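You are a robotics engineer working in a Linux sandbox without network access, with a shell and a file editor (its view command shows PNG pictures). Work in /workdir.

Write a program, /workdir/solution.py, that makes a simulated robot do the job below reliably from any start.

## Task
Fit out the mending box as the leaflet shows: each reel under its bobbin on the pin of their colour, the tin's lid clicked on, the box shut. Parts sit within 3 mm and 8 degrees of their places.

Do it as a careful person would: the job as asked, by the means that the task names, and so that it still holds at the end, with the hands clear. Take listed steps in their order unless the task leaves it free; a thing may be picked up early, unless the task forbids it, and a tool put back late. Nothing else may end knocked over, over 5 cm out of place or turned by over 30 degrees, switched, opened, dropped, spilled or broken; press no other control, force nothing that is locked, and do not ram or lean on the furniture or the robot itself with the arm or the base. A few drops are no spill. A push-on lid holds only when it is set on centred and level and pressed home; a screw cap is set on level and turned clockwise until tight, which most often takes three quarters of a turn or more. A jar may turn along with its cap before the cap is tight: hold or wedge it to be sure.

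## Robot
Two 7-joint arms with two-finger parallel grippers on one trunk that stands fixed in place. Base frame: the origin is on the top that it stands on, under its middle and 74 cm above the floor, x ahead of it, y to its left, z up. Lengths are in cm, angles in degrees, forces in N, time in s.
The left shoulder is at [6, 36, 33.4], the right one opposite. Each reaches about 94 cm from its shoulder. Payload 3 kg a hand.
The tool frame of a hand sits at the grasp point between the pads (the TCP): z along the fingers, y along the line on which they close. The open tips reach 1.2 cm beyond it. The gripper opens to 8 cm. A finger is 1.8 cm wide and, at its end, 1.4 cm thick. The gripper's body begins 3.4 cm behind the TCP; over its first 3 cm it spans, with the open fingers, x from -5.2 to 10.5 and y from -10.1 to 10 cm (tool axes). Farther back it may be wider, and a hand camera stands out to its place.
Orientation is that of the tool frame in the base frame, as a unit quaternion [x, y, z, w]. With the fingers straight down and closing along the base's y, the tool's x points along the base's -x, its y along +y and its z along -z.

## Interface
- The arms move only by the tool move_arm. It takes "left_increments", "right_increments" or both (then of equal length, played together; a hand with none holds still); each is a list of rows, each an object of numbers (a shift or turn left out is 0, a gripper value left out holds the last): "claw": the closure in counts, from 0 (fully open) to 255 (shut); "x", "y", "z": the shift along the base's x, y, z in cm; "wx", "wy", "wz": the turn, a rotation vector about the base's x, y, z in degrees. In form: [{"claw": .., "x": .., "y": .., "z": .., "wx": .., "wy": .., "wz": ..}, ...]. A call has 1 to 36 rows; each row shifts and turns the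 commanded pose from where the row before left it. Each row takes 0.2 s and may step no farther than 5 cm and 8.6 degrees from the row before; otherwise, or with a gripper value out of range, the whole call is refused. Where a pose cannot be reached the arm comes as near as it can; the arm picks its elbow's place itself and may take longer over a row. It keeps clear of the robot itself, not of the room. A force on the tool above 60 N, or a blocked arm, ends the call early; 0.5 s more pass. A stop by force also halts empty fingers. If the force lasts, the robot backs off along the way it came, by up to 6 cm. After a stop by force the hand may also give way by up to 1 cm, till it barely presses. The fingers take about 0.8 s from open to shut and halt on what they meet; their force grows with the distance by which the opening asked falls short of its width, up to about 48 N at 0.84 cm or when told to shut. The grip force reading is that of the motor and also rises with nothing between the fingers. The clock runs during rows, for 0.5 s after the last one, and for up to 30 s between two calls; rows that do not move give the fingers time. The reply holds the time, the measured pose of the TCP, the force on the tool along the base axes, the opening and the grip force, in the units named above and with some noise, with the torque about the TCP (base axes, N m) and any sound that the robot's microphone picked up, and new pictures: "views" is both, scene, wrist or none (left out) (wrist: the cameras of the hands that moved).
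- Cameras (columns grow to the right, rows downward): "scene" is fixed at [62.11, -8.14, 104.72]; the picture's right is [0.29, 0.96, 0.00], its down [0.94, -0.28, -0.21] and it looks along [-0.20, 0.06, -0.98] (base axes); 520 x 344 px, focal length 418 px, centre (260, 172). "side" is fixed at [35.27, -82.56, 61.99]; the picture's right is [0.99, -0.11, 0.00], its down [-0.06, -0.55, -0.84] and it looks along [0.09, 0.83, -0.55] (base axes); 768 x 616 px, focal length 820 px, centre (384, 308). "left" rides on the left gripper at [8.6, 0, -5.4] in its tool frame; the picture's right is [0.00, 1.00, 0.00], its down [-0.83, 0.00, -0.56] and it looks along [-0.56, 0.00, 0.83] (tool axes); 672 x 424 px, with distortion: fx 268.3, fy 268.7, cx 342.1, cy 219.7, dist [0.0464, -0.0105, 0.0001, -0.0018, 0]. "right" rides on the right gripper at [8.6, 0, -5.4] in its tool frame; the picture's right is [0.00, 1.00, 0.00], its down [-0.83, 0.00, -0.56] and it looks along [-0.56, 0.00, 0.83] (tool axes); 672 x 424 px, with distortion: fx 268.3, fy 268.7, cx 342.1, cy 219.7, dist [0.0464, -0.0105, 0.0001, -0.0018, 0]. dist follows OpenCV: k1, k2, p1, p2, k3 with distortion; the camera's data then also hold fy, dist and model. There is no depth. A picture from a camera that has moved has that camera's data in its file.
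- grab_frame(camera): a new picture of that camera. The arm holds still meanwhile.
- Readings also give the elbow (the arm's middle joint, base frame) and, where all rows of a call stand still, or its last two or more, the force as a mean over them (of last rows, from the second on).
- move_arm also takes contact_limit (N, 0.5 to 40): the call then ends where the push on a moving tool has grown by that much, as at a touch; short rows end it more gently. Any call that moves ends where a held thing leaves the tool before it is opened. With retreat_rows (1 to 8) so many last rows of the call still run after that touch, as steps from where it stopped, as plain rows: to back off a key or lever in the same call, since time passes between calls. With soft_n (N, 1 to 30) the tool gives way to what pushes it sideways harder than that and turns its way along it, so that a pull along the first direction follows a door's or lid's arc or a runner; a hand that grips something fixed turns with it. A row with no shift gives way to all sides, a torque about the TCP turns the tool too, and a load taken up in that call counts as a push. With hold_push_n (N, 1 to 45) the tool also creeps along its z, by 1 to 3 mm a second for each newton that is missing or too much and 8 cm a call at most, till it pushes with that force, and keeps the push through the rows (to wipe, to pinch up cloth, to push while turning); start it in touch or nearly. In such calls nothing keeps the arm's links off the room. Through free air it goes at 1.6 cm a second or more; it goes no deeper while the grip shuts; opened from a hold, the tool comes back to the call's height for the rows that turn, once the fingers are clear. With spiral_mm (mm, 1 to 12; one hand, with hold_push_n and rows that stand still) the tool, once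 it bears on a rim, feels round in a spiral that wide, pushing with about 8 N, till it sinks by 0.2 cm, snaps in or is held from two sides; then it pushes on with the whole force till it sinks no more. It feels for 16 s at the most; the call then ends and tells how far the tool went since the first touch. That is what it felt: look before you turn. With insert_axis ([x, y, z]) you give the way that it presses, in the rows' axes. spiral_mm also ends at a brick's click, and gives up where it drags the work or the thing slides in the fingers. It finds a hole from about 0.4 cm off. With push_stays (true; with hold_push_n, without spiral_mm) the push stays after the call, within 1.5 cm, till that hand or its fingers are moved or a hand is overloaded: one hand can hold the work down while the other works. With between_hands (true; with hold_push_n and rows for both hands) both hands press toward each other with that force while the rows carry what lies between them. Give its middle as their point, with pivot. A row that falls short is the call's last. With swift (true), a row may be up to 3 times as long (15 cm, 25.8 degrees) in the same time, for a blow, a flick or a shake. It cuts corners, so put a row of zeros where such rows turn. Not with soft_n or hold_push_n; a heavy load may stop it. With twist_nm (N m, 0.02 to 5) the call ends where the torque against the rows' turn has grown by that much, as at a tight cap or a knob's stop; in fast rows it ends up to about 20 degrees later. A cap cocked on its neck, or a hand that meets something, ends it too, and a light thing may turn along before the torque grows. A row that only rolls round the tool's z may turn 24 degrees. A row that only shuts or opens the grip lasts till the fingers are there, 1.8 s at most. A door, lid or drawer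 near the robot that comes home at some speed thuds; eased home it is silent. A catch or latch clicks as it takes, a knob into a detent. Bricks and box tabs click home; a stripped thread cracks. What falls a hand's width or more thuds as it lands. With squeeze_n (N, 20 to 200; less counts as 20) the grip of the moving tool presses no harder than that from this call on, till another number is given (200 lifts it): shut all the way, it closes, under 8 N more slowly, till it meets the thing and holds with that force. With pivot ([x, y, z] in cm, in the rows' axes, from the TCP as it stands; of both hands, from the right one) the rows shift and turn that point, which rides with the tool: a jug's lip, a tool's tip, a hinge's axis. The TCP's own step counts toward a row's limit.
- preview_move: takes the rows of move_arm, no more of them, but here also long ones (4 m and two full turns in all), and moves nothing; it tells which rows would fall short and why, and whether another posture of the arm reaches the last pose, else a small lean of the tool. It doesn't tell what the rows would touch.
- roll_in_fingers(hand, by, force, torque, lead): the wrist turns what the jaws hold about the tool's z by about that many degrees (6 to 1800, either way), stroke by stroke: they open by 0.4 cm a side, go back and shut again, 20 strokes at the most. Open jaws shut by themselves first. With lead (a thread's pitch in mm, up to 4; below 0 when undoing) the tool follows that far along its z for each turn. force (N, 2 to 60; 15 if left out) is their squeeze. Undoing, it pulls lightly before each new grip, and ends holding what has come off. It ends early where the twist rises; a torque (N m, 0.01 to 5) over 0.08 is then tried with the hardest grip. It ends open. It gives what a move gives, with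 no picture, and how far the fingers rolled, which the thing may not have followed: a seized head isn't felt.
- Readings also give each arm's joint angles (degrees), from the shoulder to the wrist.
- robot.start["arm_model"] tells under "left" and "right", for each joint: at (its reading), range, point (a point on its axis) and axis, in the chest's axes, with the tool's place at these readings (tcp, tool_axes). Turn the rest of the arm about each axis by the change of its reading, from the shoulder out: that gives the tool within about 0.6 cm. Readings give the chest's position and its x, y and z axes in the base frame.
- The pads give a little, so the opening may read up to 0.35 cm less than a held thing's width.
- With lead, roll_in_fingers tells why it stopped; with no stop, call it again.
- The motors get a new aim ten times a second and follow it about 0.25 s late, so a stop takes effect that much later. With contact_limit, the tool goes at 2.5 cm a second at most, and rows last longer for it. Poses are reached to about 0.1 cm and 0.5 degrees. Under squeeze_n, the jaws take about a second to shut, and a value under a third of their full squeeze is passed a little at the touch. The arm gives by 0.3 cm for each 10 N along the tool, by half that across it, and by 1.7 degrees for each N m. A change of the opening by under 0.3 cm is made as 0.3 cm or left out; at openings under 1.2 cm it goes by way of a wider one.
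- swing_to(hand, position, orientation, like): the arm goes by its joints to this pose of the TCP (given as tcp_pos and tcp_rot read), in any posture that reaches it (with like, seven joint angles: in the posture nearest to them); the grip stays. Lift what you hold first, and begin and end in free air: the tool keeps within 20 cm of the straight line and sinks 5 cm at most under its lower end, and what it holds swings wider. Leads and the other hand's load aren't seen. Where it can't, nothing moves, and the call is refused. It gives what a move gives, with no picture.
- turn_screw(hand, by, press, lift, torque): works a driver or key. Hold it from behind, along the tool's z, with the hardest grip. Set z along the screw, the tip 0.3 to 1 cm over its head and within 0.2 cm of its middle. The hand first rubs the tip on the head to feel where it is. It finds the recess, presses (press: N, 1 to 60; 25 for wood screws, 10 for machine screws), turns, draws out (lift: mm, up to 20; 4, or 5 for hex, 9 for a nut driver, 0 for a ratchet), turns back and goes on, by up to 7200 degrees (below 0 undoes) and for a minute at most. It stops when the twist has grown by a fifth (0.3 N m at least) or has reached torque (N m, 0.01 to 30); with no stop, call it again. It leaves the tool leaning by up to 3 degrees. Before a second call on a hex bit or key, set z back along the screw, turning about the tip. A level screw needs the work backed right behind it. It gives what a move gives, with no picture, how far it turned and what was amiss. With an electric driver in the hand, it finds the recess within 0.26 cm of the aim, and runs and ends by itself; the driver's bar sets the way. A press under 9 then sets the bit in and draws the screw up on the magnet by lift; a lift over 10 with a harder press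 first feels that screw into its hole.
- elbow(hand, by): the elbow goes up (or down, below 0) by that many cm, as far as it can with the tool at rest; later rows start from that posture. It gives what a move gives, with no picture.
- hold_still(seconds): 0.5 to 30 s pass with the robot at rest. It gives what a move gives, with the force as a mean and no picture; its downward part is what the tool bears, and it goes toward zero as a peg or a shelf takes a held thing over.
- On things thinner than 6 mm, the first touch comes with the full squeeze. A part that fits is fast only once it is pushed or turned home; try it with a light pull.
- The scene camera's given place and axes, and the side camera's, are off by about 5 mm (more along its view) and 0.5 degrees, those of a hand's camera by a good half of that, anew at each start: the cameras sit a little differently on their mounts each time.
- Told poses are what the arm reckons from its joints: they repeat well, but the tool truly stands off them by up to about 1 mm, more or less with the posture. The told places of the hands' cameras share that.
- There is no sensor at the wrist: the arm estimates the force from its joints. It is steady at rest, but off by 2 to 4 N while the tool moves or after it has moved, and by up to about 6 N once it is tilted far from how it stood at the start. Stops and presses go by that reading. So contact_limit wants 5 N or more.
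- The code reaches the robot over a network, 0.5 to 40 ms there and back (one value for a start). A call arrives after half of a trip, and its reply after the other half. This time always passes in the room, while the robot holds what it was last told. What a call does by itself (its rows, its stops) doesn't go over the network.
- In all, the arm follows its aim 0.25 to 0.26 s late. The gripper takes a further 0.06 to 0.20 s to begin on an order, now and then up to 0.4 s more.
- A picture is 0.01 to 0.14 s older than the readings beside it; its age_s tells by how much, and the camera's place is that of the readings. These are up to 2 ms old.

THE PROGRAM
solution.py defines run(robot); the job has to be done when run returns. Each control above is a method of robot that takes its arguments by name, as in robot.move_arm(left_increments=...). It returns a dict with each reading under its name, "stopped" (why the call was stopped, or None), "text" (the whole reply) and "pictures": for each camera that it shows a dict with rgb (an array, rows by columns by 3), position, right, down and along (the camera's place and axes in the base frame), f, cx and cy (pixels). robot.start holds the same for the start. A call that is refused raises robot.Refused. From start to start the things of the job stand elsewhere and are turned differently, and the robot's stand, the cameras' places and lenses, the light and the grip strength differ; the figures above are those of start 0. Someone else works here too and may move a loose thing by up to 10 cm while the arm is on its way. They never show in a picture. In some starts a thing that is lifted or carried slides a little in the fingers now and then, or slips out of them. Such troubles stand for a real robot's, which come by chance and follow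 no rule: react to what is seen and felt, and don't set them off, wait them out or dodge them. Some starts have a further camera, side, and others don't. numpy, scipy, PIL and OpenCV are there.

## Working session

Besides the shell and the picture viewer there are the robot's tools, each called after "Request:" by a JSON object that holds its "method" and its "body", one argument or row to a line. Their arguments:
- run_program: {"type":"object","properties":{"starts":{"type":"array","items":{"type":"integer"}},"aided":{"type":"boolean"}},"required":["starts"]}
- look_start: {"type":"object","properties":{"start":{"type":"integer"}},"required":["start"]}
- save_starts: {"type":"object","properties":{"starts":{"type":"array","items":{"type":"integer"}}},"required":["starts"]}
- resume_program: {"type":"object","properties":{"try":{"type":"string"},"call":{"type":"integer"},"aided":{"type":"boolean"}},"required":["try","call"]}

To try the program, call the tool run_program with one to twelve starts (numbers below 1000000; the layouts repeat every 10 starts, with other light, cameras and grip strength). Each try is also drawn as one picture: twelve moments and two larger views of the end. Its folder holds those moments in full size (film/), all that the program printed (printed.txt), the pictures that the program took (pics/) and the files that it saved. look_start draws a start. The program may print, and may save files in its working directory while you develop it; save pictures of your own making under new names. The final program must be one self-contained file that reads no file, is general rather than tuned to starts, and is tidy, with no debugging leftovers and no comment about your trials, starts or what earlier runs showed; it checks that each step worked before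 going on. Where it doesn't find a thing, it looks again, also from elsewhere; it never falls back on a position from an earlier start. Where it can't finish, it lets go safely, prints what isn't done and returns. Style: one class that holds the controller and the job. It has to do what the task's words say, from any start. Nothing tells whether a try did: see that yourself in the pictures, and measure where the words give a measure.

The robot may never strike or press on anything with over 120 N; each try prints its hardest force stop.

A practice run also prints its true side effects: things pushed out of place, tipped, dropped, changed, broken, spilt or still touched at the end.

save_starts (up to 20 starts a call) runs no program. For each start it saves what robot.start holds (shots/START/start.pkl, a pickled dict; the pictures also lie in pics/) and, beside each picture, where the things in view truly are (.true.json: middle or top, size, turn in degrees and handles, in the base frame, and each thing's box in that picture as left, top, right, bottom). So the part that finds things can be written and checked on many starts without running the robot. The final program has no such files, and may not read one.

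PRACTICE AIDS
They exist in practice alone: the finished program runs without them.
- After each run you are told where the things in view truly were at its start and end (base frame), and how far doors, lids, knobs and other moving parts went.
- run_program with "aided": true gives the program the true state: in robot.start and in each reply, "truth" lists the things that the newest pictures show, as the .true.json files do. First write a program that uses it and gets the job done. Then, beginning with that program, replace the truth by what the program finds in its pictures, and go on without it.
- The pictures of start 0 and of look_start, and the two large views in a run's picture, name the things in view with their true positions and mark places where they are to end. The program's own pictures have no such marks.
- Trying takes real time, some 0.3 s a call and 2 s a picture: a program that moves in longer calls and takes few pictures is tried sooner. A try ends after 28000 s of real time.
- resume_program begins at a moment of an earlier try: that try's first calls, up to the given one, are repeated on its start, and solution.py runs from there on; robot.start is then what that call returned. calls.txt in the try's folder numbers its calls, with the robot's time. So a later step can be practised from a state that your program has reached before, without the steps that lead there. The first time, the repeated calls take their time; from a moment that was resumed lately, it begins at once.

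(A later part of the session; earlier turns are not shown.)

Request:
{"method": "run_program", "body": {
  "starts": [0,1,2,3,4],
  "aided": true
}}

```text
start 0: the program ran to its end; ended at 429 s after 154 calls; force stops 0; side effects: none; picture: runs/010_start0/film.png
truly, at the start (base frame, cm): long divider middle [43.1, -8.1, 2.4], turned 39.0 degrees; short divider middle [41.0, -16.9, 2.4], turned 39.0 degrees; short divider middle [55.3, -5.3, 2.4], turned 39.0 degrees; red cotton reel middle [53.7, 25.6, 2.7], turned 39.0 degrees; red wound bobbin middle [53.0, 17.4, 1.5], turned 39.0 degrees; yellow cotton reel middle [44.8, 18.4, 2.7], turned 39.0 degrees; yellow wound bobbin middle [61.9, 24.5, 1.5], turned 39.0 degrees; green cotton reel middle [58.1, 29.2, 2.7], turned 39.0 degrees; green wound bobbin middle [48.6, 13.8, 1.5], turned 39.0 degrees; blue cotton reel middle [49.3, 22.0, 2.7], turned 39.0 degrees; blue wound bobbin middle [57.5, 20.9, 1.5], turned 39.0 degrees; pincushion middle [65.4, 18.4, 2.6], turned 39.0 degrees; round tape measure middle [53.8, 9.0, 1.8], turned 39.0 degrees; thread wax cake middle [70.2, 12.6, 1.8], turned 39.0 degrees; button tin middle [59.6, 13.7, 2.0], turned 39.0 degrees; thimble middle [60.5, 4.7, 2.0], turned 39.0 degrees
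truly, at the end (base frame, cm): long divider middle [34.7, 1.9, 2.9], turned 39.0 degrees; short divider middle [41.0, -16.9, 2.4], turned 39.0 degrees; short divider middle [43.3, -4.6, 3.8], turned 92.0 degrees; red cotton reel middle [53.7, 25.6, 2.7], turned 39.0 degrees; red wound bobbin middle [53.0, 17.4, 1.5], turned 39.0 degrees; yellow cotton reel middle [44.8, 18.4, 2.7], turned 39.0 degrees; yellow wound bobbin middle [61.9, 24.5, 1.5], turned 39.0 degrees; green cotton reel middle [58.1, 29.2, 2.7], turned 39.0 degrees; green wound bobbin middle [48.6, 13.8, 1.5], turned 39.0 degrees; blue cotton reel middle [49.3, 22.0, 2.7], turned 39.0 degrees; blue wound bobbin middle [57.5, 20.9, 1.5], turned 39.0 degrees; pincushion middle [65.4, 18.4, 2.6], turned 39.0 degrees; round tape measure middle [53.8, 9.0, 1.8], turned 39.0 degrees; thread wax cake middle [70.2, 12.6, 1.8], turned 39.0 degrees; button tin middle [59.6, 13.7, 2.0], turned 39.0 degrees; thimble middle [60.5, 4.7, 2.0], turned 39.0 degrees
long divider: DROPPED
first short divider: DROPPED
first short divider: it is not between the fingers
first short divider: it is not between the fingers
first short divider: the grip missed it
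first short divider: it is no longer where it was
first short divider: it is not between the fingers
Stopped, as the first short divider could not be fitted. Not done: first short divider, second short divider, red reel, yellow reel, green reel, blue reel, red bobbin, yellow bobbin, green bobbin, blue bobbin, thimble, wax cake, pincushion, button tin, tape measure, tin's lid, box's lid

start 1: the program ran to its end; ended at 264 s after 105 calls; force stops 0; side effects: none; picture: runs/010_start1/film.png
truly, at the start (base frame, cm): long divider middle [44.9, -5.7, 2.1], turned 40.0 degrees; short divider middle [42.9, -14.6, 2.1], turned 40.0 degrees; short divider middle [57.1, -2.8, 2.1], turned 40.0 degrees; red cotton reel middle [55.0, 28.1, 2.4], turned 40.0 degrees; red wound bobbin middle [54.5, 19.8, 1.2], turned 40.0 degrees; yellow cotton reel middle [46.3, 20.8, 2.4], turned 40.0 degrees; yellow wound bobbin middle [63.3, 27.1, 1.2], turned 40.0 degrees; green cotton reel middle [59.4, 31.7, 2.4], turned 40.0 degrees; green wound bobbin middle [50.1, 16.2, 1.2], turned 40.0 degrees; blue cotton reel middle [50.7, 24.4, 2.4], turned 40.0 degrees; blue wound bobbin middle [58.9, 23.5, 1.2], turned 40.0 degrees; pincushion middle [66.9, 21.0, 2.3], turned 40.0 degrees; round tape measure middle [55.4, 11.4, 1.5], turned 40.0 degrees; thread wax cake middle [71.7, 15.3, 1.5], turned 40.0 degrees; button tin middle [61.1, 16.2, 1.7], turned 40.0 degrees; thimble middle [62.1, 7.3, 1.7], turned 40.0 degrees
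truly, at the end (base frame, cm): long divider middle [39.9, 0.3, 1.8], turned 39.0 degrees; short divider middle [42.9, -14.6, 2.1], turned 40.0 degrees; short divider middle [57.1, -2.8, 2.1], turned 40.0 degrees; red cotton reel middle [55.0, 28.1, 2.4], turned 40.0 degrees; red wound bobbin middle [54.5, 19.8, 1.2], turned 40.0 degrees; yellow cotton reel middle [46.3, 20.8, 2.4], turned 40.0 degrees; yellow wound bobbin middle [63.3, 27.1, 1.2], turned 40.0 degrees; green cotton reel middle [59.4, 31.7, 2.4], turned 40.0 degrees; green wound bobbin middle [50.1, 16.2, 1.2], turned 40.0 degrees; blue cotton reel middle [50.7, 24.4, 2.4], turned 40.0 degrees; blue wound bobbin middle [58.9, 23.5, 1.2], turned 40.0 degrees; pincushion middle [66.9, 21.0, 2.3], turned 40.0 degrees; round tape measure middle [55.4, 11.4, 1.5], turned 40.0 degrees; thread wax cake middle [71.7, 15.3, 1.5], turned 40.0 degrees; button tin middle [61.1, 16.2, 1.7], turned 40.0 degrees; thimble middle [62.1, 7.3, 1.7], turned 40.0 degrees
long divider: DROPPED
long divider: the fingers met something on their way down
long divider: the fingers met something on their way down
long divider: the fingers met something on their way down
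long divider: the fingers met something on their way down
long divider: the fingers met something on their way down
Stopped, as the long divider could not be fitted. Not done: long divider, first short divider, second short divider, red reel, yellow reel, green reel, blue reel, red bobbin, yellow bobbin, green bobbin, blue bobbin, thimble, wax cake, pincushion, button tin, tape measure, tin's lid, box's lid

start 2: the program ran to its end; ended at 212 s after 113 calls; force stops 0; side effects: none; picture: runs/010_start2/film.png
truly, at the start (base frame, cm): long divider middle [47.0, -6.0, 2.3], turned 38.0 degrees; short divider middle [44.7, -14.8, 2.3], turned 38.0 degrees; short divider middle [59.2, -3.4, 2.3], turned 38.0 degrees; red cotton reel middle [57.9, 27.5, 2.6], turned 38.0 degrees; red wound bobbin middle [57.1, 19.3, 1.4], turned 38.0 degrees; yellow cotton reel middle [48.9, 20.5, 2.6], turned 38.0 degrees; yellow wound bobbin middle [66.1, 26.4, 1.4], turned 38.0 degrees; green cotton reel middle [62.3, 31.1, 2.6], turned 38.0 degrees; green wound bobbin middle [52.7, 15.8, 1.4], turned 38.0 degrees; blue cotton reel middle [53.4, 24.0, 2.6], turned 38.0 degrees; blue wound bobbin middle [61.6, 22.8, 1.4], turned 38.0 degrees; pincushion middle [69.5, 20.2, 2.5], turned 38.0 degrees; round tape measure middle [57.8, 10.9, 1.7], turned 38.0 degrees; thread wax cake middle [74.2, 14.3, 1.7], turned 38.0 degrees; button tin middle [63.7, 15.6, 1.9], turned 38.0 degrees; thimble middle [64.4, 6.6, 1.9], turned 38.0 degrees
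truly, at the end (base frame, cm): long divider middle [38.8, 4.4, 2.8], turned 38.0 degrees; short divider middle [41.9, 6.9, 2.8], turned 128.0 degrees; short divider middle [35.7, 1.9, 2.8], turned 129.0 degrees; red cotton reel middle [57.9, 27.5, 2.6], turned 38.0 degrees; red wound bobbin middle [57.1, 19.3, 1.4], turned 38.0 degrees; yellow cotton reel middle [48.9, 20.5, 2.6], turned 38.0 degrees; yellow wound bobbin middle [66.1, 26.4, 1.4], turned 38.0 degrees; green cotton reel middle [62.3, 31.1, 2.6], turned 38.0 degrees; green wound bobbin middle [52.7, 15.8, 1.4], turned 38.0 degrees; blue cotton reel middle [53.4, 24.0, 2.6], turned 38.0 degrees; blue wound bobbin middle [61.6, 22.8, 1.4], turned 38.0 degrees; pincushion middle [69.6, 20.2, 2.5], turned 38.0 degrees; round tape measure middle [57.8, 10.9, 1.7], turned 38.0 degrees; thread wax cake middle [74.2, 14.3, 1.7], turned 38.0 degrees; button tin middle [63.7, 15.6, 1.9], turned 38.0 degrees; thimble middle [64.4, 6.6, 1.9], turned 38.0 degrees
long divider: DROPPED
second short divider: DROPPED

start 3: the program ran to its end; ended at 186 s after 99 calls; force stops 0; side effects: none; picture: runs/010_start3/film.png
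truly, at the start (base frame, cm): long divider middle [46.4, -4.1, 2.0], turned 42.0 degrees; short divider middle [44.7, -13.0, 2.0], turned 42.0 degrees; short divider middle [58.4, -0.8, 2.0], turned 42.0 degrees; red cotton reel middle [55.4, 30.0, 2.3], turned 42.0 degrees; red wound bobbin middle [55.1, 21.8, 1.1], turned 42.0 degrees; yellow cotton reel middle [46.9, 22.5, 2.3], turned 42.0 degrees; yellow wound bobbin middle [63.7, 29.3, 1.1], turned 42.0 degrees; green cotton reel middle [59.7, 33.8, 2.3], turned 42.0 degrees; green wound bobbin middle [50.9, 18.0, 1.1], turned 42.0 degrees; blue cotton reel middle [51.2, 26.2, 2.3], turned 42.0 degrees; blue wound bobbin middle [59.4, 25.5, 1.1], turned 42.0 degrees; pincushion middle [67.5, 23.4, 2.3], turned 42.0 degrees; round tape measure middle [56.3, 13.4, 1.4], turned 42.0 degrees; thread wax cake middle [72.5, 17.8, 1.4], turned 42.0 degrees; button tin middle [61.9, 18.4, 1.7], turned 42.0 degrees; thimble middle [63.1, 9.5, 1.6], turned 42.0 degrees
truly, at the end (base frame, cm): long divider middle [37.8, 5.9, 2.5], turned 42.0 degrees; short divider middle [40.8, 8.6, 2.5], turned 132.0 degrees; short divider middle [34.8, 3.2, 2.5], turned 132.0 degrees; red cotton reel middle [55.4, 30.0, 2.3], turned 42.0 degrees; red wound bobbin middle [55.1, 21.8, 1.1], turned 42.0 degrees; yellow cotton reel middle [46.9, 22.5, 2.3], turned 42.0 degrees; yellow wound bobbin middle [63.7, 29.3, 1.1], turned 42.0 degrees; green cotton reel middle [59.7, 33.8, 2.3], turned 42.0 degrees; green wound bobbin middle [50.9, 18.0, 1.1], turned 42.0 degrees; blue cotton reel middle [51.2, 26.2, 2.3], turned 42.0 degrees; blue wound bobbin middle [59.4, 25.5, 1.1], turned 42.0 degrees; pincushion middle [67.5,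 23.4, 2.3], turned 42.0 degrees; round tape measure middle [56.3, 13.4, 1.4], turned 42.0 degrees; thread wax cake middle [72.5, 17.8, 1.4], turned 42.0 degrees; button tin middle [61.9, 18.4, 1.7], turned 42.0 degrees; thimble middle [63.1, 9.5, 1.6], turned 42.0 degrees
first short divider: DROPPED
second short divider: DROPPED

start 4: the program ran to its end; ended at 168 s after 92 calls; force stops 0; side effects: none; picture: runs/010_start4/film.png
truly, at the start (base frame, cm): long divider middle [51.6, 0.1, 1.6], turned 42.0 degrees; short divider middle [49.9, -8.8, 1.6], turned 42.0 degrees; short divider middle [63.7, 3.5, 1.6], turned 42.0 degrees; red cotton reel middle [60.6, 34.3, 1.9], turned 42.0 degrees; red wound bobbin middle [60.3, 26.0, 0.7], turned 42.0 degrees; yellow cotton reel middle [52.1, 26.7, 1.9], turned 42.0 degrees; yellow wound bobbin middle [68.9, 33.6, 0.7], turned 42.0 degrees; green cotton reel middle [64.9, 38.1, 1.9], turned 42.0 degrees; green wound bobbin middle [56.1, 22.2, 0.7], turned 42.0 degrees; blue cotton reel middle [56.3, 30.5, 1.9], turned 42.0 degrees; blue wound bobbin middle [64.6, 29.8, 0.7], turned 42.0 degrees; pincushion middle [72.7, 27.6, 1.8], turned 42.0 degrees; round tape measure middle [61.5, 17.6, 1.0], turned 42.0 degrees; thread wax cake middle [77.7, 22.0, 1.0], turned 42.0 degrees; button tin middle [67.1, 22.6, 1.2], turned 42.0 degrees; thimble middle [68.3, 13.7, 1.2], turned 42.0 degrees
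truly, at the end (base frame, cm): long divider middle [43.0, 10.1, 2.1], turned 42.0 degrees; short divider middle [45.9, 12.7, 2.1], turned 132.0 degrees; short divider middle [40.0, 7.4, 2.1], turned 132.0 degrees; red cotton reel middle [60.6, 34.3, 1.9], turned 42.0 degrees; red wound bobbin middle [60.3, 26.0, 0.7], turned 42.0 degrees; yellow cotton reel middle [52.1, 26.7, 1.9], turned 42.0 degrees; yellow wound bobbin middle [68.9, 33.6, 0.7], turned 42.0 degrees; green cotton reel middle [64.9, 38.1, 1.9], turned 42.0 degrees; green wound bobbin middle [56.1, 22.2, 0.7], turned 42.0 degrees; blue cotton reel middle [56.3, 30.5, 1.9], turned 42.0 degrees; blue wound bobbin middle [64.6, 29.8, 0.7], turned 42.0 degrees; pincushion middle [72.7, 27.6, 1.8], turned 42.0 degrees; round tape measure middle [61.5, 17.6, 1.0], turned 42.0 degrees; thread wax cake middle [77.7, 22.0, 1.0], turned 42.0 degrees; button tin middle [67.1, 22.6, 1.2], turned 42.0 degrees; thimble middle [68.3, 13.7, 1.2], turned 42.0 degrees
first short divider: DROPPED
```

```bash
cd /workdir && cat dev/lg.sh dev/v1.py; cat dev/debug_tail.py; grep -v "settle" runs/010_start1/log.txt | grep -v "^ *call\|^#" | cut -c1-220 | head -120
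```

```text
#!/bin/bash
# lg.sh rundir from to : log lines of views from..to, shortened
awk -v a=$2 -v b=$3 '{v=substr($1,3)+0; if(v>=a&&v<=b)print}' $1/log.txt | grep -vE "${4:-settle}" | sed -e 's/ axis//g' -e "s/ (left hand)': 'the force on the tool changed by as much'//" -e 's/  */ /g' -e 's/| e0.*//' | cut -c1-170
exec(open('/workdir/dev/lib.py').read())
# v1.py rundir ids... : whole views with held thing's outline
K=load_run(sys.argv[1]);T={t.name:t for t in kit()};ims=[]
for i in map(int,sys.argv[2:]):
    k=K[i];v=kview(k);n=K[min(i+1,len(K)-1)]
    items=[(T[k['held']].shape,k['hand']@n['in_hand'])] if k['held'] else []
    im=draw(v,items,1);cv2.putText(im,str(i),(5,20),0,.7,(0,255,255),2);ims.append(im)
sheet(ims,2,'/workdir/dev/a.png')


import pickle, time
_LOG = open("log.txt", "w")
_KEPT = []
_T0 = time.time()
np.set_printoptions(precision=2, suppress=True, linewidth=200)
_PLAIN = set()


def log(*parts):
    out, parts = [], list(parts)
    while parts:
        p = parts.pop(0)
        if isinstance(p, list) and p and isinstance(p[0], Record):
            ref = parts.pop(0) if parts and getattr(parts[0], "shape", None) == (4, 4) else np.eye(4)
            for s in p:
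                d = inverse(ref) @ s.pose
                out.append(f"e{s.edges:.2f} c{s.colours:.2f} {d[:3, 3]} yaw {yaw_of(d):.1f} axis {np.degrees(np.arcsin(d[:2, 2].clip(-1, 1))).round(1)}{' DOWN' * bool(d[2, 2] < -.5)}")
        else:
            out.append(f"{p:.2f}" if isinstance(p, float) else str(p))
    print(f"[v{len(_KEPT) - 1}]", *out, file=_LOG, flush=True)


def note(job, options):
    extra = {k: v for k, v in job.reply.items() if k not in job.robot.start and "allow a turn" not in k and "mean force" not in k and k != "truth"}
    if extra:
        log("  NOTE", job.reply["clock"], {k: str(v)[:40] for k, v in extra.items()}, job.reply["left_ft_force"])
    elif not options and np.linalg.norm(job.aim[:3, 3] - job.hand[:3, 3]) > 0.5:
        log("  SHORT", job.reply["clock"], job.aim[:3, 3] - job.hand[:3, 3], job.reply["left_joint angles"])


def keep(job, view):
    _KEPT.append(dict(hand=view.hand, pose=view.pose, width=job.width, box=job.box, mat=job.mat,
                      mount=job.mount, told_mount=job.told_mount, joints=job.reply["left_joint angles"],
                      clock=job.reply["clock"], held=job.held and job.held.name, wall=time.time() - _T0,
                      in_hand=None if job.in_hand is None else job.in_hand.copy(),
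                      poses={t.name: t.pose for t in job.things}, lost=[t.name for t in job.things if t.lost], aim=job.aim, done=[t.name for t in job.things if t.done]))
    pickle.dump(_KEPT, open("kept.pkl", "wb"))
[v-1]   right [ 0.09 -0.04 -0.01] [ 0.22 -0.06 -0.02] [-5.8, -25.0, -10.5, 142.8, -4.8, 62.0, 16.9] 8.00 None
[v-1] box e0.50 c0.98 [36.54  4.72  1.  ] yaw 39.8 axis [0. 0.]
[v0] box e0.64 c1.00 [36.82  4.13  1.23] yaw 39.6 axis [0. 0.]
[v1] box e0.65 c1.00 [36.79  4.35  1.27] yaw 39.6 axis [0. 0.]
[v2] box e0.69 c0.95 [36.79  4.13  1.26] yaw 39.7 axis [0. 0.]
[v3] box e0.62 c0.96 [36.56  4.12  1.25] yaw 39.6 axis [0. 0.]
[v4] box e0.67 c1.00 [36.51  4.3   1.28] yaw 39.6 axis [0. 0.]
[v4] calibration 5 [0.15 0.32 0.49] 0.05 0.44
[v4] mount [-0.092, -0.098, -0.141, -0.074, 0.215, 0.44] wobble [0.008, 0.027, 0.025, 0.047, 0.036, 0.039] [36.65  4.23  1.08] 40.09 [56, 56, 56, 56, 56]
[v8]   spot box's lid e0.76 c1.00 [-27.01  -4.91   0.05] yaw 90.0 axis [0. 0.] [0.02]
[v8]   spot long divider e0.54 c1.00 [ -0.04 -12.98   0.01] yaw -0.3 axis [0. 0.] []
[v8]   spot first short divider e0.60 c1.00 [ 11.15 -18.55  -0.  ] yaw -0.2 axis [0. 0.] [0.57, 0.57]
[v8]   spot second short divider e0.57 c0.99 [ -7.23 -18.46   0.  ] yaw -0.3 axis [0. 0.] []
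[v8]   spot tin's lid e0.76 c0.99 [ 27.48 -14.1    0.01] yaw 0.0 axis [0. 0.] []
[v8]   spot tape measure e0.70 c0.98 [18.97 -6.53 -0.01] yaw 0.0 axis [0. 0.] []
[v8]   spot pincushion e0.67 c0.89 [33.97 -6.62  0.  ] yaw 0.0 axis [0. 0.] []
[v8]   spot button tin e0.51 c1.00 [26.48 -6.6  -0.  ] yaw 0.0 axis [0. 0.] []
[v8]   spot red reel e0.65 c1.00 [29.37  6.38 -0.01] yaw 0.0 axis [0. 0.] [0.0, 0.0]
[v8]   spot yellow reel e0.58 c1.00 [17.97  6.44  0.01] yaw 0.0 axis [0. 0.] []
[v8]   spot green reel e0.69 c1.00 [35.06  6.37 -0.  ] yaw 0.0 axis [0. 0.] []
[v8]   spot blue reel e0.62 c1.00 [23.66  6.39 -0.01] yaw 0.0 axis [0. 0.] []
[v8]   spot wax cake e0.72 c1.00 [ 33.98 -14.11   0.01] yaw 0.0 axis [0. 0.] []
[v8]   spot thimble e0.46 c0.99 [ 21.46 -14.05  -0.01] yaw 0.0 axis [0. 0.] [0.11]
[v8]   spot red bobbin e0.56 c0.99 [23.73  0.41 -0.  ] yaw 0.0 axis [0. 0.] [0.0, 0.0]
[v8]   spot yellow bobbin e0.61 c0.99 [35.08  0.37  0.  ] yaw 0.0 axis [0. 0.] []
[v8]   spot green bobbin e0.56 c0.98 [17.98  0.48 -0.01] yaw 0.0 axis [0. 0.] []
[v8]   spot blue bobbin e0.63 c0.96 [29.39  0.4  -0.  ] yaw 0.0 axis [0. 0.] []
[v8] == long divider 34.50
[v8]   grasp worth 4.70 drawback 0.00 open 1.80 tilt 0.00 in hand 0.00 [0.  0.  2.6]
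[v9]   locate e0.75 c1.00 [-0.01  0.   -0.  ] yaw 0.2 axis [0. 0.] still 0.76
[v10]   low 60 e0.88 c1.00 [-0.01  0.03  0.04] yaw 0.0 axis [0. 0.]
[v10]   gripped 0.36 21.00 [ 0.07  0.   -2.58]
[v11]   in hand e0.79 c0.82 [ 0.07  0.   -2.58] yaw -180.0 axis [-0.1  0. ]
[v11]   place yaw 179.98 4.70
[v11] TROUBLE DROPPED
[v11] == long divider 72.00
[v12]   track box 995 e0.48 c0.81 [-0.02  0.01  0.02] yaw -0.0 axis [0. 0.]
[v16]   seek long divider 0.81 e0.81 c1.00 [-0.02 -6.66  1.28] yaw -1.2 axis [ 1.2 88.7] tilt 90.36
[v16]   grasp worth -2.00 drawback 3.13 open 4.40 tilt 0.36 in hand 90.00 [ 4.  -0.6  1.5]
[v17]   locate e0.83 c1.00 [-0.04  0.03 -0.02] yaw -0.0 axis [-0. -0.] still 0.79
[v17]   NOTE 118.80 {'stopped in row 15 (left hand)': 'the force on the tool changed by as much'} [0.8, -0.4, 1.3]
[v17] TROUBLE the fingers met something on their way down
[v17] == long divider 118.80
[v18]   track box 994 e0.49 c0.80 [ 0.01 -0.01  0.03] yaw -0.0 axis [0. 0.]
[v22]   seek long divider 0.79 e0.82 c0.96 [-0.05 -6.7   1.27] yaw -1.1 axis [ 1.2 88.7] tilt 90.57
[v22]   grasp worth -1.79 drawback 3.34 open 4.40 tilt 0.57 in hand 90.00 [ 2.   -1.08  1.5 ]
[v23]   locate e0.85 c1.00 [-0.01  0.01  0.  ] yaw -0.0 axis [-0.  0.] still 0.85
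[v23]   NOTE 153.90 {'stopped in row 15 (left hand)': 'the force on the tool changed by as much'} [1.1, -0.4, -0.5]
[v23] TROUBLE the fingers met something on their way down
[v23] == long divider 153.90
[v24]   track box 997 e0.49 c0.80 [ 0.01  0.03 -0.01] yaw -0.0 axis [0. 0.]
[v28]   seek long divider 0.83 e0.84 c0.99 [-0.06 -6.7   1.27] yaw -1.1 axis [ 1.2 88.7] tilt 90.59
[v28]   grasp worth -1.53 drawback 3.08 open 4.40 tilt 0.60 in hand 90.00 [-0.   -1.08  1.5 ]
[v29]   locate e0.90 c0.96 [-0.04  0.01  0.02] yaw 0.0 axis [ 0.1 -0. ] still 0.84
[v29]   NOTE 189.00 {'stopped in row 16 (left hand)': 'the force on the tool changed by as much'} [0.5, -2.3, 0.3]
[v29] TROUBLE the fingers met something on their way down
[v29] == long divider 189.00
[v30]   track box 998 e0.49 c0.80 [-0.04 -0.01 -0.01] yaw 0.0 axis [0. 0.]
[v34]   seek long divider 0.81 e0.83 c0.97 [-0.06 -6.7   1.25] yaw -1.2 axis [ 1.2 88.8] tilt 90.33
[v34]   grasp worth -1.84 drawback 3.08 open 4.40 tilt 0.33 in hand 90.00 [ 0.   -1.08  1.5 ]
[v35]   locate e0.84 c0.98 [ 0.02  0.02 -0.01] yaw -0.0 axis [-0.1  0. ] still 0.77
[v35]   NOTE 222.00 {'stopped in row 15 (left hand)': 'the force on the tool changed by as much'} [-1.0, -1.0, 0.6]
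[v35] TROUBLE the fingers met something on their way down
[v35] == long divider 222.00
[v36]   track box 993 e0.50 c0.80 [0.01 0.01 0.01] yaw 0.0 axis [0. 0.]
[v40]   seek long divider 0.81 e0.81 c1.00 [-0.08 -6.69  1.25] yaw -1.2 axis [ 1.2 88.7] tilt 90.50
[v40]   grasp worth -1.88 drawback 3.34 open 4.40 tilt 0.50 in hand 90.00 [ 2.   -1.08  1.5 ]
[v41]   locate e0.88 c0.98 [ 0.04  0.01 -0.01] yaw -0.0 axis [-0.1  0. ] still 0.86
[v41]   NOTE 258.80 {'stopped in row 15 (left hand)': 'the force on the tool changed by as much'} [-0.1, 0.8, 1.9]
[v41] TROUBLE the fingers met something on their way down
```

View /workdir/runs/010_start1/film.png

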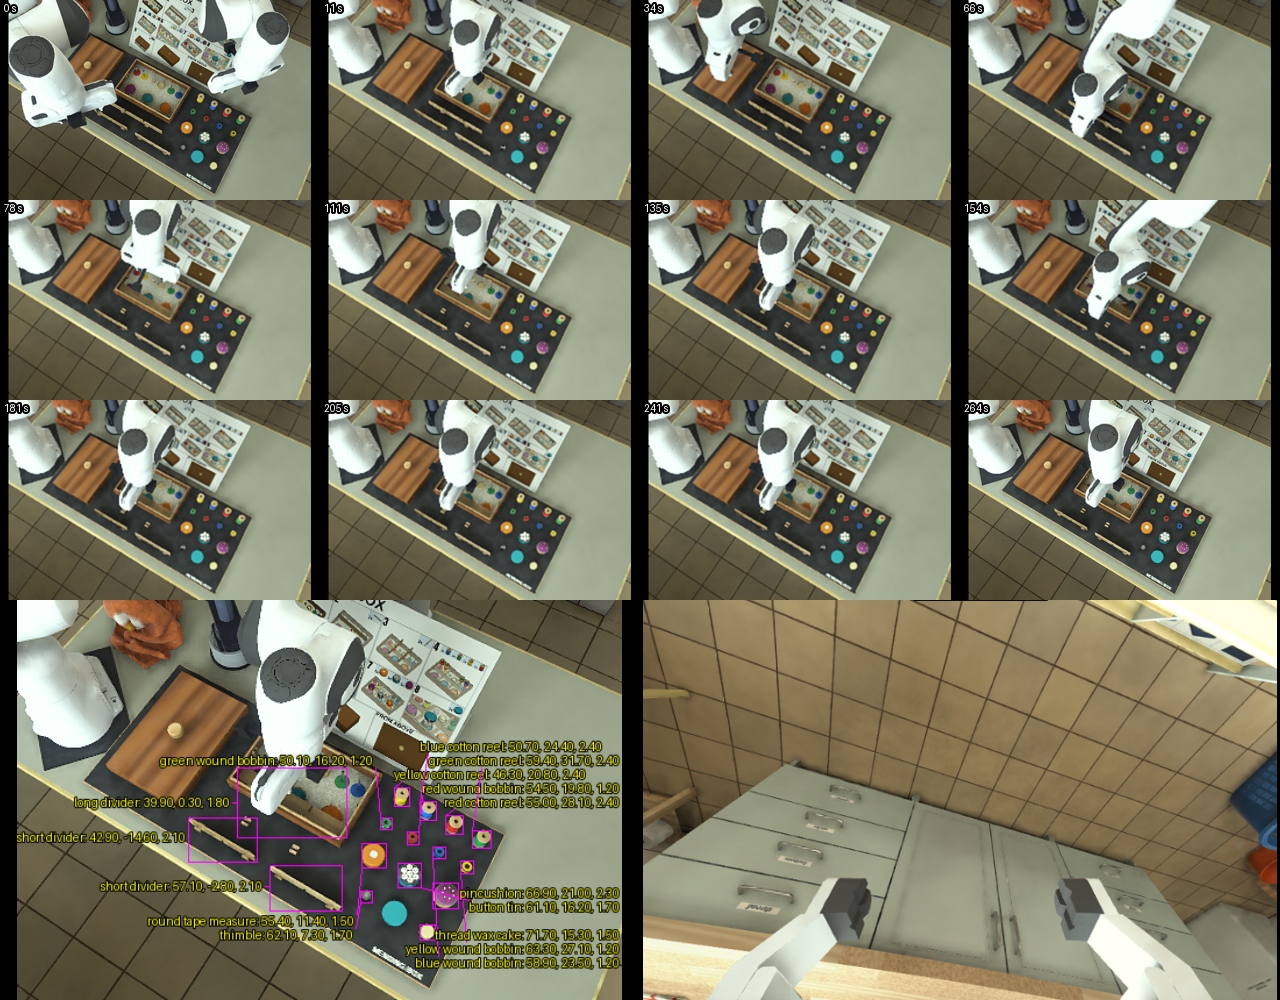

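```bash
cd /workdir && dev/lg.sh runs/010_start0 8 200 "settle|spot" | tail -n +2 | head -110; for i in 0 1 2 3 4; do grep calibration runs/010_start$i/log.txt; done
```

```text
[v8] grasp worth 4.71 drawback 0.00 open 1.80 tilt 0.00 in hand 0.00 [0. 0. 2.6]
[v9] locate e0.76 c0.98 [-0.03 -0. -0. ] yaw 0.1 [0. 0.] still 0.76
[v10] low 62 e0.81 c1.00 [ 0. -0. -0.01] yaw -0.0 [0. 0.]
[v10] gripped 0.34 47.50 [-0.05 0. -2.55]
[v11] in hand e0.74 c0.82 [-0.05 -0. -2.55] yaw 179.9 [-0.2 -0. ]
[v11] place yaw -179.95 4.71
[v11] SHORT 71.50 [-2.48 3.08 -0.06] [10.2, 19.1, 36.4, 139.4, -25.4, 27.0, -72.9]
[v11] TROUBLE DROPPED
[v11] == long divider 71.50
[v12] track box 963 e0.61 c1.00 [-0.01 0.03 0. ] yaw -0.0 [0. 0.]
[v16] seek long divider 0.69 e0.70 c1.00 [ -0.05 -11.49 0.03] yaw 0.1 [0. 0.2] tilt 0.19
[v16] grasp worth 4.27 drawback 0.00 open 1.80 tilt 0.19 in hand 0.00 [0. 0. 2.6]
[v17] locate e0.73 c1.00 [0.01 0.01 0.01] yaw -0.0 [ 0. -0.] still 0.74
[v18] low 136 e0.86 c1.00 [ 0.02 -0.03 -0.03] yaw -0.0 [0.1 0.1]
[v18] gripped 0.30 48.50 [-0.03 0. -2.69]
[v19] in hand e0.65 c0.82 [-0.03 -0. -2.69] yaw -179.9 [ 0.2 -0. ]
[v19] place yaw 179.90 4.71
[v20] in hand e0.54 c0.82 [-0.03 -0. -2.69] yaw -179.9 [ 0.2 -0. ]
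[v20] track box 803 e0.66 c0.90 [-0.01 0. 0.02] yaw 0.0 [0. 0.]
[v21] track box 701 e0.65 c0.89 [ 0.06 0. -0.02] yaw 0.0 [0. 0.]
[v21] level [-0.06 -0.05 2.78] [ 0.07 -0.11 0.25]
[v21] NOTE 120.70 {'stopped in row 13} [-1.5, -0.7, -0.7]
[v21] inserted [ 0. -0.01 -0.04] [-1.5, -0.7, -0.7] 0.30
[v22] track box 768 e0.67 c0.82 [0. 0.01 0.02] yaw 0.0 [0. 0.]
[v22] result 96 e0.86 c1.00 [0.01 0.02 0.04] yaw -0.1 [-0.4 -0. ]
[v22] == first short divider 123.30
[v22] grasp worth 4.68 drawback 0.00 open 1.80 tilt 0.00 in hand 0.00 [ 1.7 -0. 2.6]
[v23] locate e0.76 c1.00 [-0.01 0.01 0.01] yaw 0.1 [0. 0.] still 0.77
[v24] low 72 e0.89 c1.00 [ 0. -0.01 -0.01] yaw -0.0 [0. 0.]
[v24] gripped 0.34 48.30 [ 1.67 0. -2.65]
[v25] in hand e0.72 c1.00 [ 1.67 -0. -2.65] yaw 180.0 [-0.2 -0. ]
[v25] place yaw -90.00 3.53
[v25] SHORT 136.70 [-3.49 0.61 -0. ] [12.0, 14.6, 36.3, 145.3, -22.1, 24.2, 4.6]
[v25] TROUBLE DROPPED
[v25] == first short divider 136.70
[v26] track box 971 e0.58 c0.91 [ 0.01 -0.01 0. ] yaw -0.0 [0. 0.]
[v30] seek first short divider 0.48 e0.48 c1.00 [-18.39 -1.55 1.25] yaw 97.2 [40. 23.8] tilt 49.34
[v30] grasp worth 0.05 drawback 4.25 open 1.80 tilt 24.73 in hand 30.00 [-5.7 0.3 2.52]
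[v31] locate e0.49 c1.00 [-0.04 -0.11 0.1 ] yaw 0.8 [0.9 0.4] still 0.38
[v32] low 72 e0.12 c0.04 [-0.35 -0.04 -0.04] yaw -0.1 [1.5 0.7]
[v32] TROUBLE it is not between the fingers
[v32] == first short divider 193.00
[v33] track box 972 e0.57 c0.89 [-0.02 -0.02 0.02] yaw -0.0 [0. 0.]
[v37] there? box's lid 896 e0.74 c1.00 [-0.02 0.01 -0.03] yaw -0.0 [0. 0.]
[v37] seek first short divider 0.32 e0.34 c1.00 [-30.14 -1.25 3.37] yaw 87.6 [43.8 -4.2] tilt 44.13
[v37] grasp worth -0.05 drawback 3.20 open 1.80 tilt 14.29 in hand 30.00 [0.3 0.3 2.52]
[v38] locate e0.49 c1.00 [-0.71 -0.07 0.11] yaw 0.5 [ 0.5 -0. ] still 0.43
[v39] low 101 e0.04 c0.94 [ 0.22 0.23 -0.2 ] yaw -0.2 [-1.5 3.5]
[v39] TROUBLE it is not between the fingers
[v39] == first short divider 252.00
[v40] track box 972 e0.58 c0.88 [-0. 0.01 0.02] yaw 0.0 [0. 0.]
[v44] there? box's lid 859 e0.78 c1.00 [-0.02 -0.01 -0.04] yaw -0.1 [0. 0.]
[v44] seek first short divider 0.35 e0.36 c1.00 [-13.48 -0.06 1.26] yaw 89.7 [15.7 -0.1] tilt 15.66
[v44] grasp worth 2.62 drawback 1.05 open 1.80 tilt 15.66 in hand 0.00 [-3.7 0. 2.6]
[v45] locate e0.35 c1.00 [-0.15 -0.23 0.04] yaw 0.3 [ 0.1 -0. ] still 0.11
[v46] low 26 e0.68 c0.00 [ 0.28 -0.18 -0.15] yaw -0.1 [0. 0.7]
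[v46] gripped 0.87 48.40 [ 3.77 0. -2.67]
[v46] TROUBLE the grip missed it
[v46] == first short divider 315.40
[v47] track box 991 e0.59 c0.88 [-0.35 -0.05 -0.02] yaw -0.3 [0. 0.]
[v51] seek first short divider 0.29 e0.53 c1.00 [-12.78 -0.29 0.51] yaw 89.3 [5.8 4.5] tilt 7.31
[v51] grasp worth 4.04 drawback 0.00 open 1.80 tilt 7.31 in hand 0.00 [-1.7 0. 2.6]
[v52] locate e0.22 c1.00 [ 0.09 0.35 -0.03] yaw 3.8 [0.4 0.3] still 0.00
[v52] TROUBLE it is no longer where it was
[v52] == first short divider 369.30
[v53] track box 969 e0.56 c0.89 [ 0.01 0.01 -0. ] yaw -0.0 [0. 0.]
[v57] seek first short divider 0.33 e0.33 c1.00 [-32.86 0.36 4.03] yaw 86.6 [82.1 3.1] tilt 97.30
[v57] grasp worth -3.23 drawback 3.34 open 4.40 tilt 9.79 in hand 90.00 [0.3 1.08 1.5 ]
[v58] locate e0.26 c1.00 [ 0.03 -0.02 -0.17] yaw -0.0 [0.1 0. ] still 0.20
[v58] NOTE 422.10 {'left hand out of reach, approached as far as the arm can': 'row 9 (row 9: the arm would meet the rob'} [-1.1, -0.7, -0.5]
[v58] NOTE 424.50 {'stopped in row 8} [-2.8, -1.5, 0.2]
[v59] low 97 e0.07 c0.92 [ 0. -0.1 -0.05] yaw 2.2 [-3.7 2.7]
[v59] TROUBLE it is not between the fingers
[v59] NOTE 429.30 {'left hand out of reach, approached as far as the arm can': 'row 6 (row 6: the arm would meet the oth'} [-1.4, 1.3, 0.7]
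[v4] calibration 5 [0.17 0.33 0.49] 0.10 0.26
[v4] calibration 5 [0.15 0.32 0.49] 0.05 0.44
[v4] calibration 5 [0.23 0.41 0.57] 0.12 0.85
[v4] calibration 5 [0.19 0.35 0.5 ] 0.06 0.37
[v4] calibration 5 [0.15 0.32 0.46] 0.07 0.63
```

```bash
cd /workdir && cat dev/lib.py dev/t7.py; python3 dev/v1.py runs/010_start0 26 27 28 29 30 31
```

```text
import json,time,glob,pickle,sys
exec(''.join(open('/workdir/src/'+f).read() for f in sorted(__import__('os').listdir('/workdir/src')) if f.endswith('.py')))
np.set_printoptions(precision=2,suppress=True,linewidth=170)
def pic(p):
    c=json.load(open(p+'.json'));c['rgb']=cv2.imread(p+'.png')[...,::-1].copy();return c
def draw(view,items,sc=2):
    im=cv2.resize(view.image[...,::-1].clip(0,255).astype(np.uint8),None,fx=sc,fy=sc,interpolation=cv2.INTER_CUBIC)
    for it in items:
        sh,pose=it[:2];rows=outline(view,sh,pose,it[2] if len(it)>2 else ())
        for u,v in (project(view,carry(pose,rows[:,:3]))+.5)*sc-.5: cv2.circle(im,(int(u*16),int(v*16)),14,(255,0,255),-1,cv2.LINE_AA,4)
    return im
def true_box(s):
    L=[t for f in glob.glob(f'/workdir/shots/{s%10}/pics/*.true.json') for t in json.load(open(f))['things'] if t['name']=='long divider'][0]
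    return frame(*L['centre'][:2],L['foot_top_z'][0]+.52,L['yaw'])@frame(0,13)

def load_run(d):
    K=pickle.load(open(d+'/kept.pkl','rb'))
    fs=sorted(glob.glob(d+'/pics/*_left.png'))
    fs=fs[len(fs)-len(K):]
    for k,f in zip(K,fs): k['file']=f[:-4]
    return K
def kview(k):
    v=make_view(pic(k['file']),k['pose'],blocks_at(k['hand'],finger_blocks(k['width'])));v.hand=k['hand'];return v
def crop(view,shape,pose,blocks=(),half=70,size=420,over=True):
    u,v=project(view,carry(pose,shape.middle)).astype(int);sc=size//(2*half)
    im=draw(view,[(shape,pose,blocks)] if over else [],sc)
    im=cv2.copyMakeBorder(im,size,size,size,size,cv2.BORDER_CONSTANT)
    u=int(np.clip(u,0,671));v=int(np.clip(v,0,423))
    return im[size+v*sc-size//2:size+v*sc+size//2,size+u*sc-size//2:size+u*sc+size//2].copy()
def sheet(ims,cols,out):
    while len(ims)%cols: ims.append(np.zeros_like(ims[0]))
    cv2.imwrite(out,np.vstack([np.hstack(ims[i:i+cols]) for i in range(0,len(ims),cols)]))
TRUE={'pincushion':'pincushion','tape measure':'round tape measure','wax cake':'thread wax cake','button tin':'button tin','thimble':'thimble'}
for c in PINS: TRUE[c+' reel']=c+' cotton reel';TRUE[c+' bobbin']=c+' wound bobbin'
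def drops(pattern):
    out=[]
    for d in sorted(glob.glob(pattern)):
        K=load_run(d);names=[]
        for k in K:
            if k.get('dropped') and k['dropped'] not in names: names.append(k['dropped'])
        for n in names:
            ks=[k for k in K if k.get('dropped')==n];tr=None
            for k in ks:
                T=k['truth'];T=T['things'] if isinstance(T,dict) else T
                tr=next((t for t in T or [] if t['name']==TRUE.get(n)),tr)
            out.append((d,n,ks,tr))
    return out
exec(open('/workdir/dev/lib.py').read())
cv2.setNumThreads(1)
D=drops('runs/008_*')
def case(i):
    d,n,ks,tr=D[i];T={t.name:t for t in kit()};k=ks[0];t=T[n]
    blocks=blocks_at(k['box'],BOX.blocks+[brick(0,0,-2,0,12.8,8.3)])+blocks_at(k['mat'],[brick(0,0,-5,-.6,90,90),brick(*MAT_MIDDLE,-5,0,*MAT_HALF)])
    blocks+=blocks_at(k['mat'] @ frame(-3, 12, lean=(-29, 0, 0)), [brick(0, 10, -5, 33, 32, 10)])
    for o in T.values():
        if o is not t and o.name not in k['lost']: blocks+=blocks_at(k['box']@o.home if o.name in k['done'] else k['poses'][o.name],o.shape.blocks)
    views=[kview(k) for k in ks];t0=time.time()
    turns=np.tile(np.eye(4),(3000,1,1));turns[:,:3,:3]=Rotation.random(3000,random_state=0).as_matrix()
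    turns=np.vstack([turns[:600],[frame(yaw=y,lean=(a,0,0)) for y,a in grid(range(0,360,3),(0,0,90,90,90,180))]])
    if t.shape is BOX_LID: turns=np.array([frame(yaw=y,lean=(a,b,0)) for y,a,b in grid(range(0,180,4),span(18,6),span(12,6))])
    S=hunt(views,t.shape,np.r_[k['hand'][:2,3],k['mat'][2,3]],turns,blocks,[b for b in blocks if not(b.round and (b.half[0]<.7 or b.half[2]<.3))])
    out=f'{i} {n} {time.time()-t0:.0f}s'
    if not S: return out+' none',np.zeros((280,560,3),np.uint8)
    m=lambda s:carry(s.pose,t.shape.middle)
    s=S[0];out+=f' s{s.score:.2f} c{s.colours:.2f} n{s.seen} tilt {tilt_of(s.pose):.0f}'
    if tr: out+=f'/{tr["tilt"]} err {np.linalg.norm(m(s)-tr["centre"]):.2f}'
    out+=f' gap {distance_to(carry(s.pose,t.shape.edges[:,:3]),blocks).min():.2f}'
    out+=' next '+' '.join(f'{o.score:.2f}' for o in [o for o in S if np.linalg.norm(m(o)-m(s))>.6 or abs(o.pose[:3,2]@s.pose[:3,2])<.9][:1])
    vs=sorted(views,key=lambda v:-len(outline(v,t.shape,s.pose,blocks)))[:2]
    return out,np.hstack([crop(v,t.shape,s.pose,blocks,140 if t.shape is BOX_LID else 70,280) for v in vs])
if __name__=='__main__':
    import multiprocessing as mp
    ids=[int(a) for a in sys.argv[1:]] or range(len(D))
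    R=mp.Pool(2).map(case,ids,1)
    import re
    good=[]
    for o,_ in R:
        m=re.search(r'tilt (\d+)/(\d+) err ([\d.]+)',o)
        if m and float(m[3])<.25 and (abs(int(m[1])-int(m[2]))<7 or abs(180-int(m[1])-int(m[2]))<7 and re.search('reel|bobbin|wax',o)): good.append(o.split()[0]+':'+re.search(r' s(\S+)',o)[1]+'/'+o.split()[-1])
        else: print(o)
    print('good',*good)
    sheet([cv2.putText(im,str(i),(3,18),0,.6,(0,255,255),2) for i,(_,im) in zip(ids,R)][:12],3,'dev/a.png')
```

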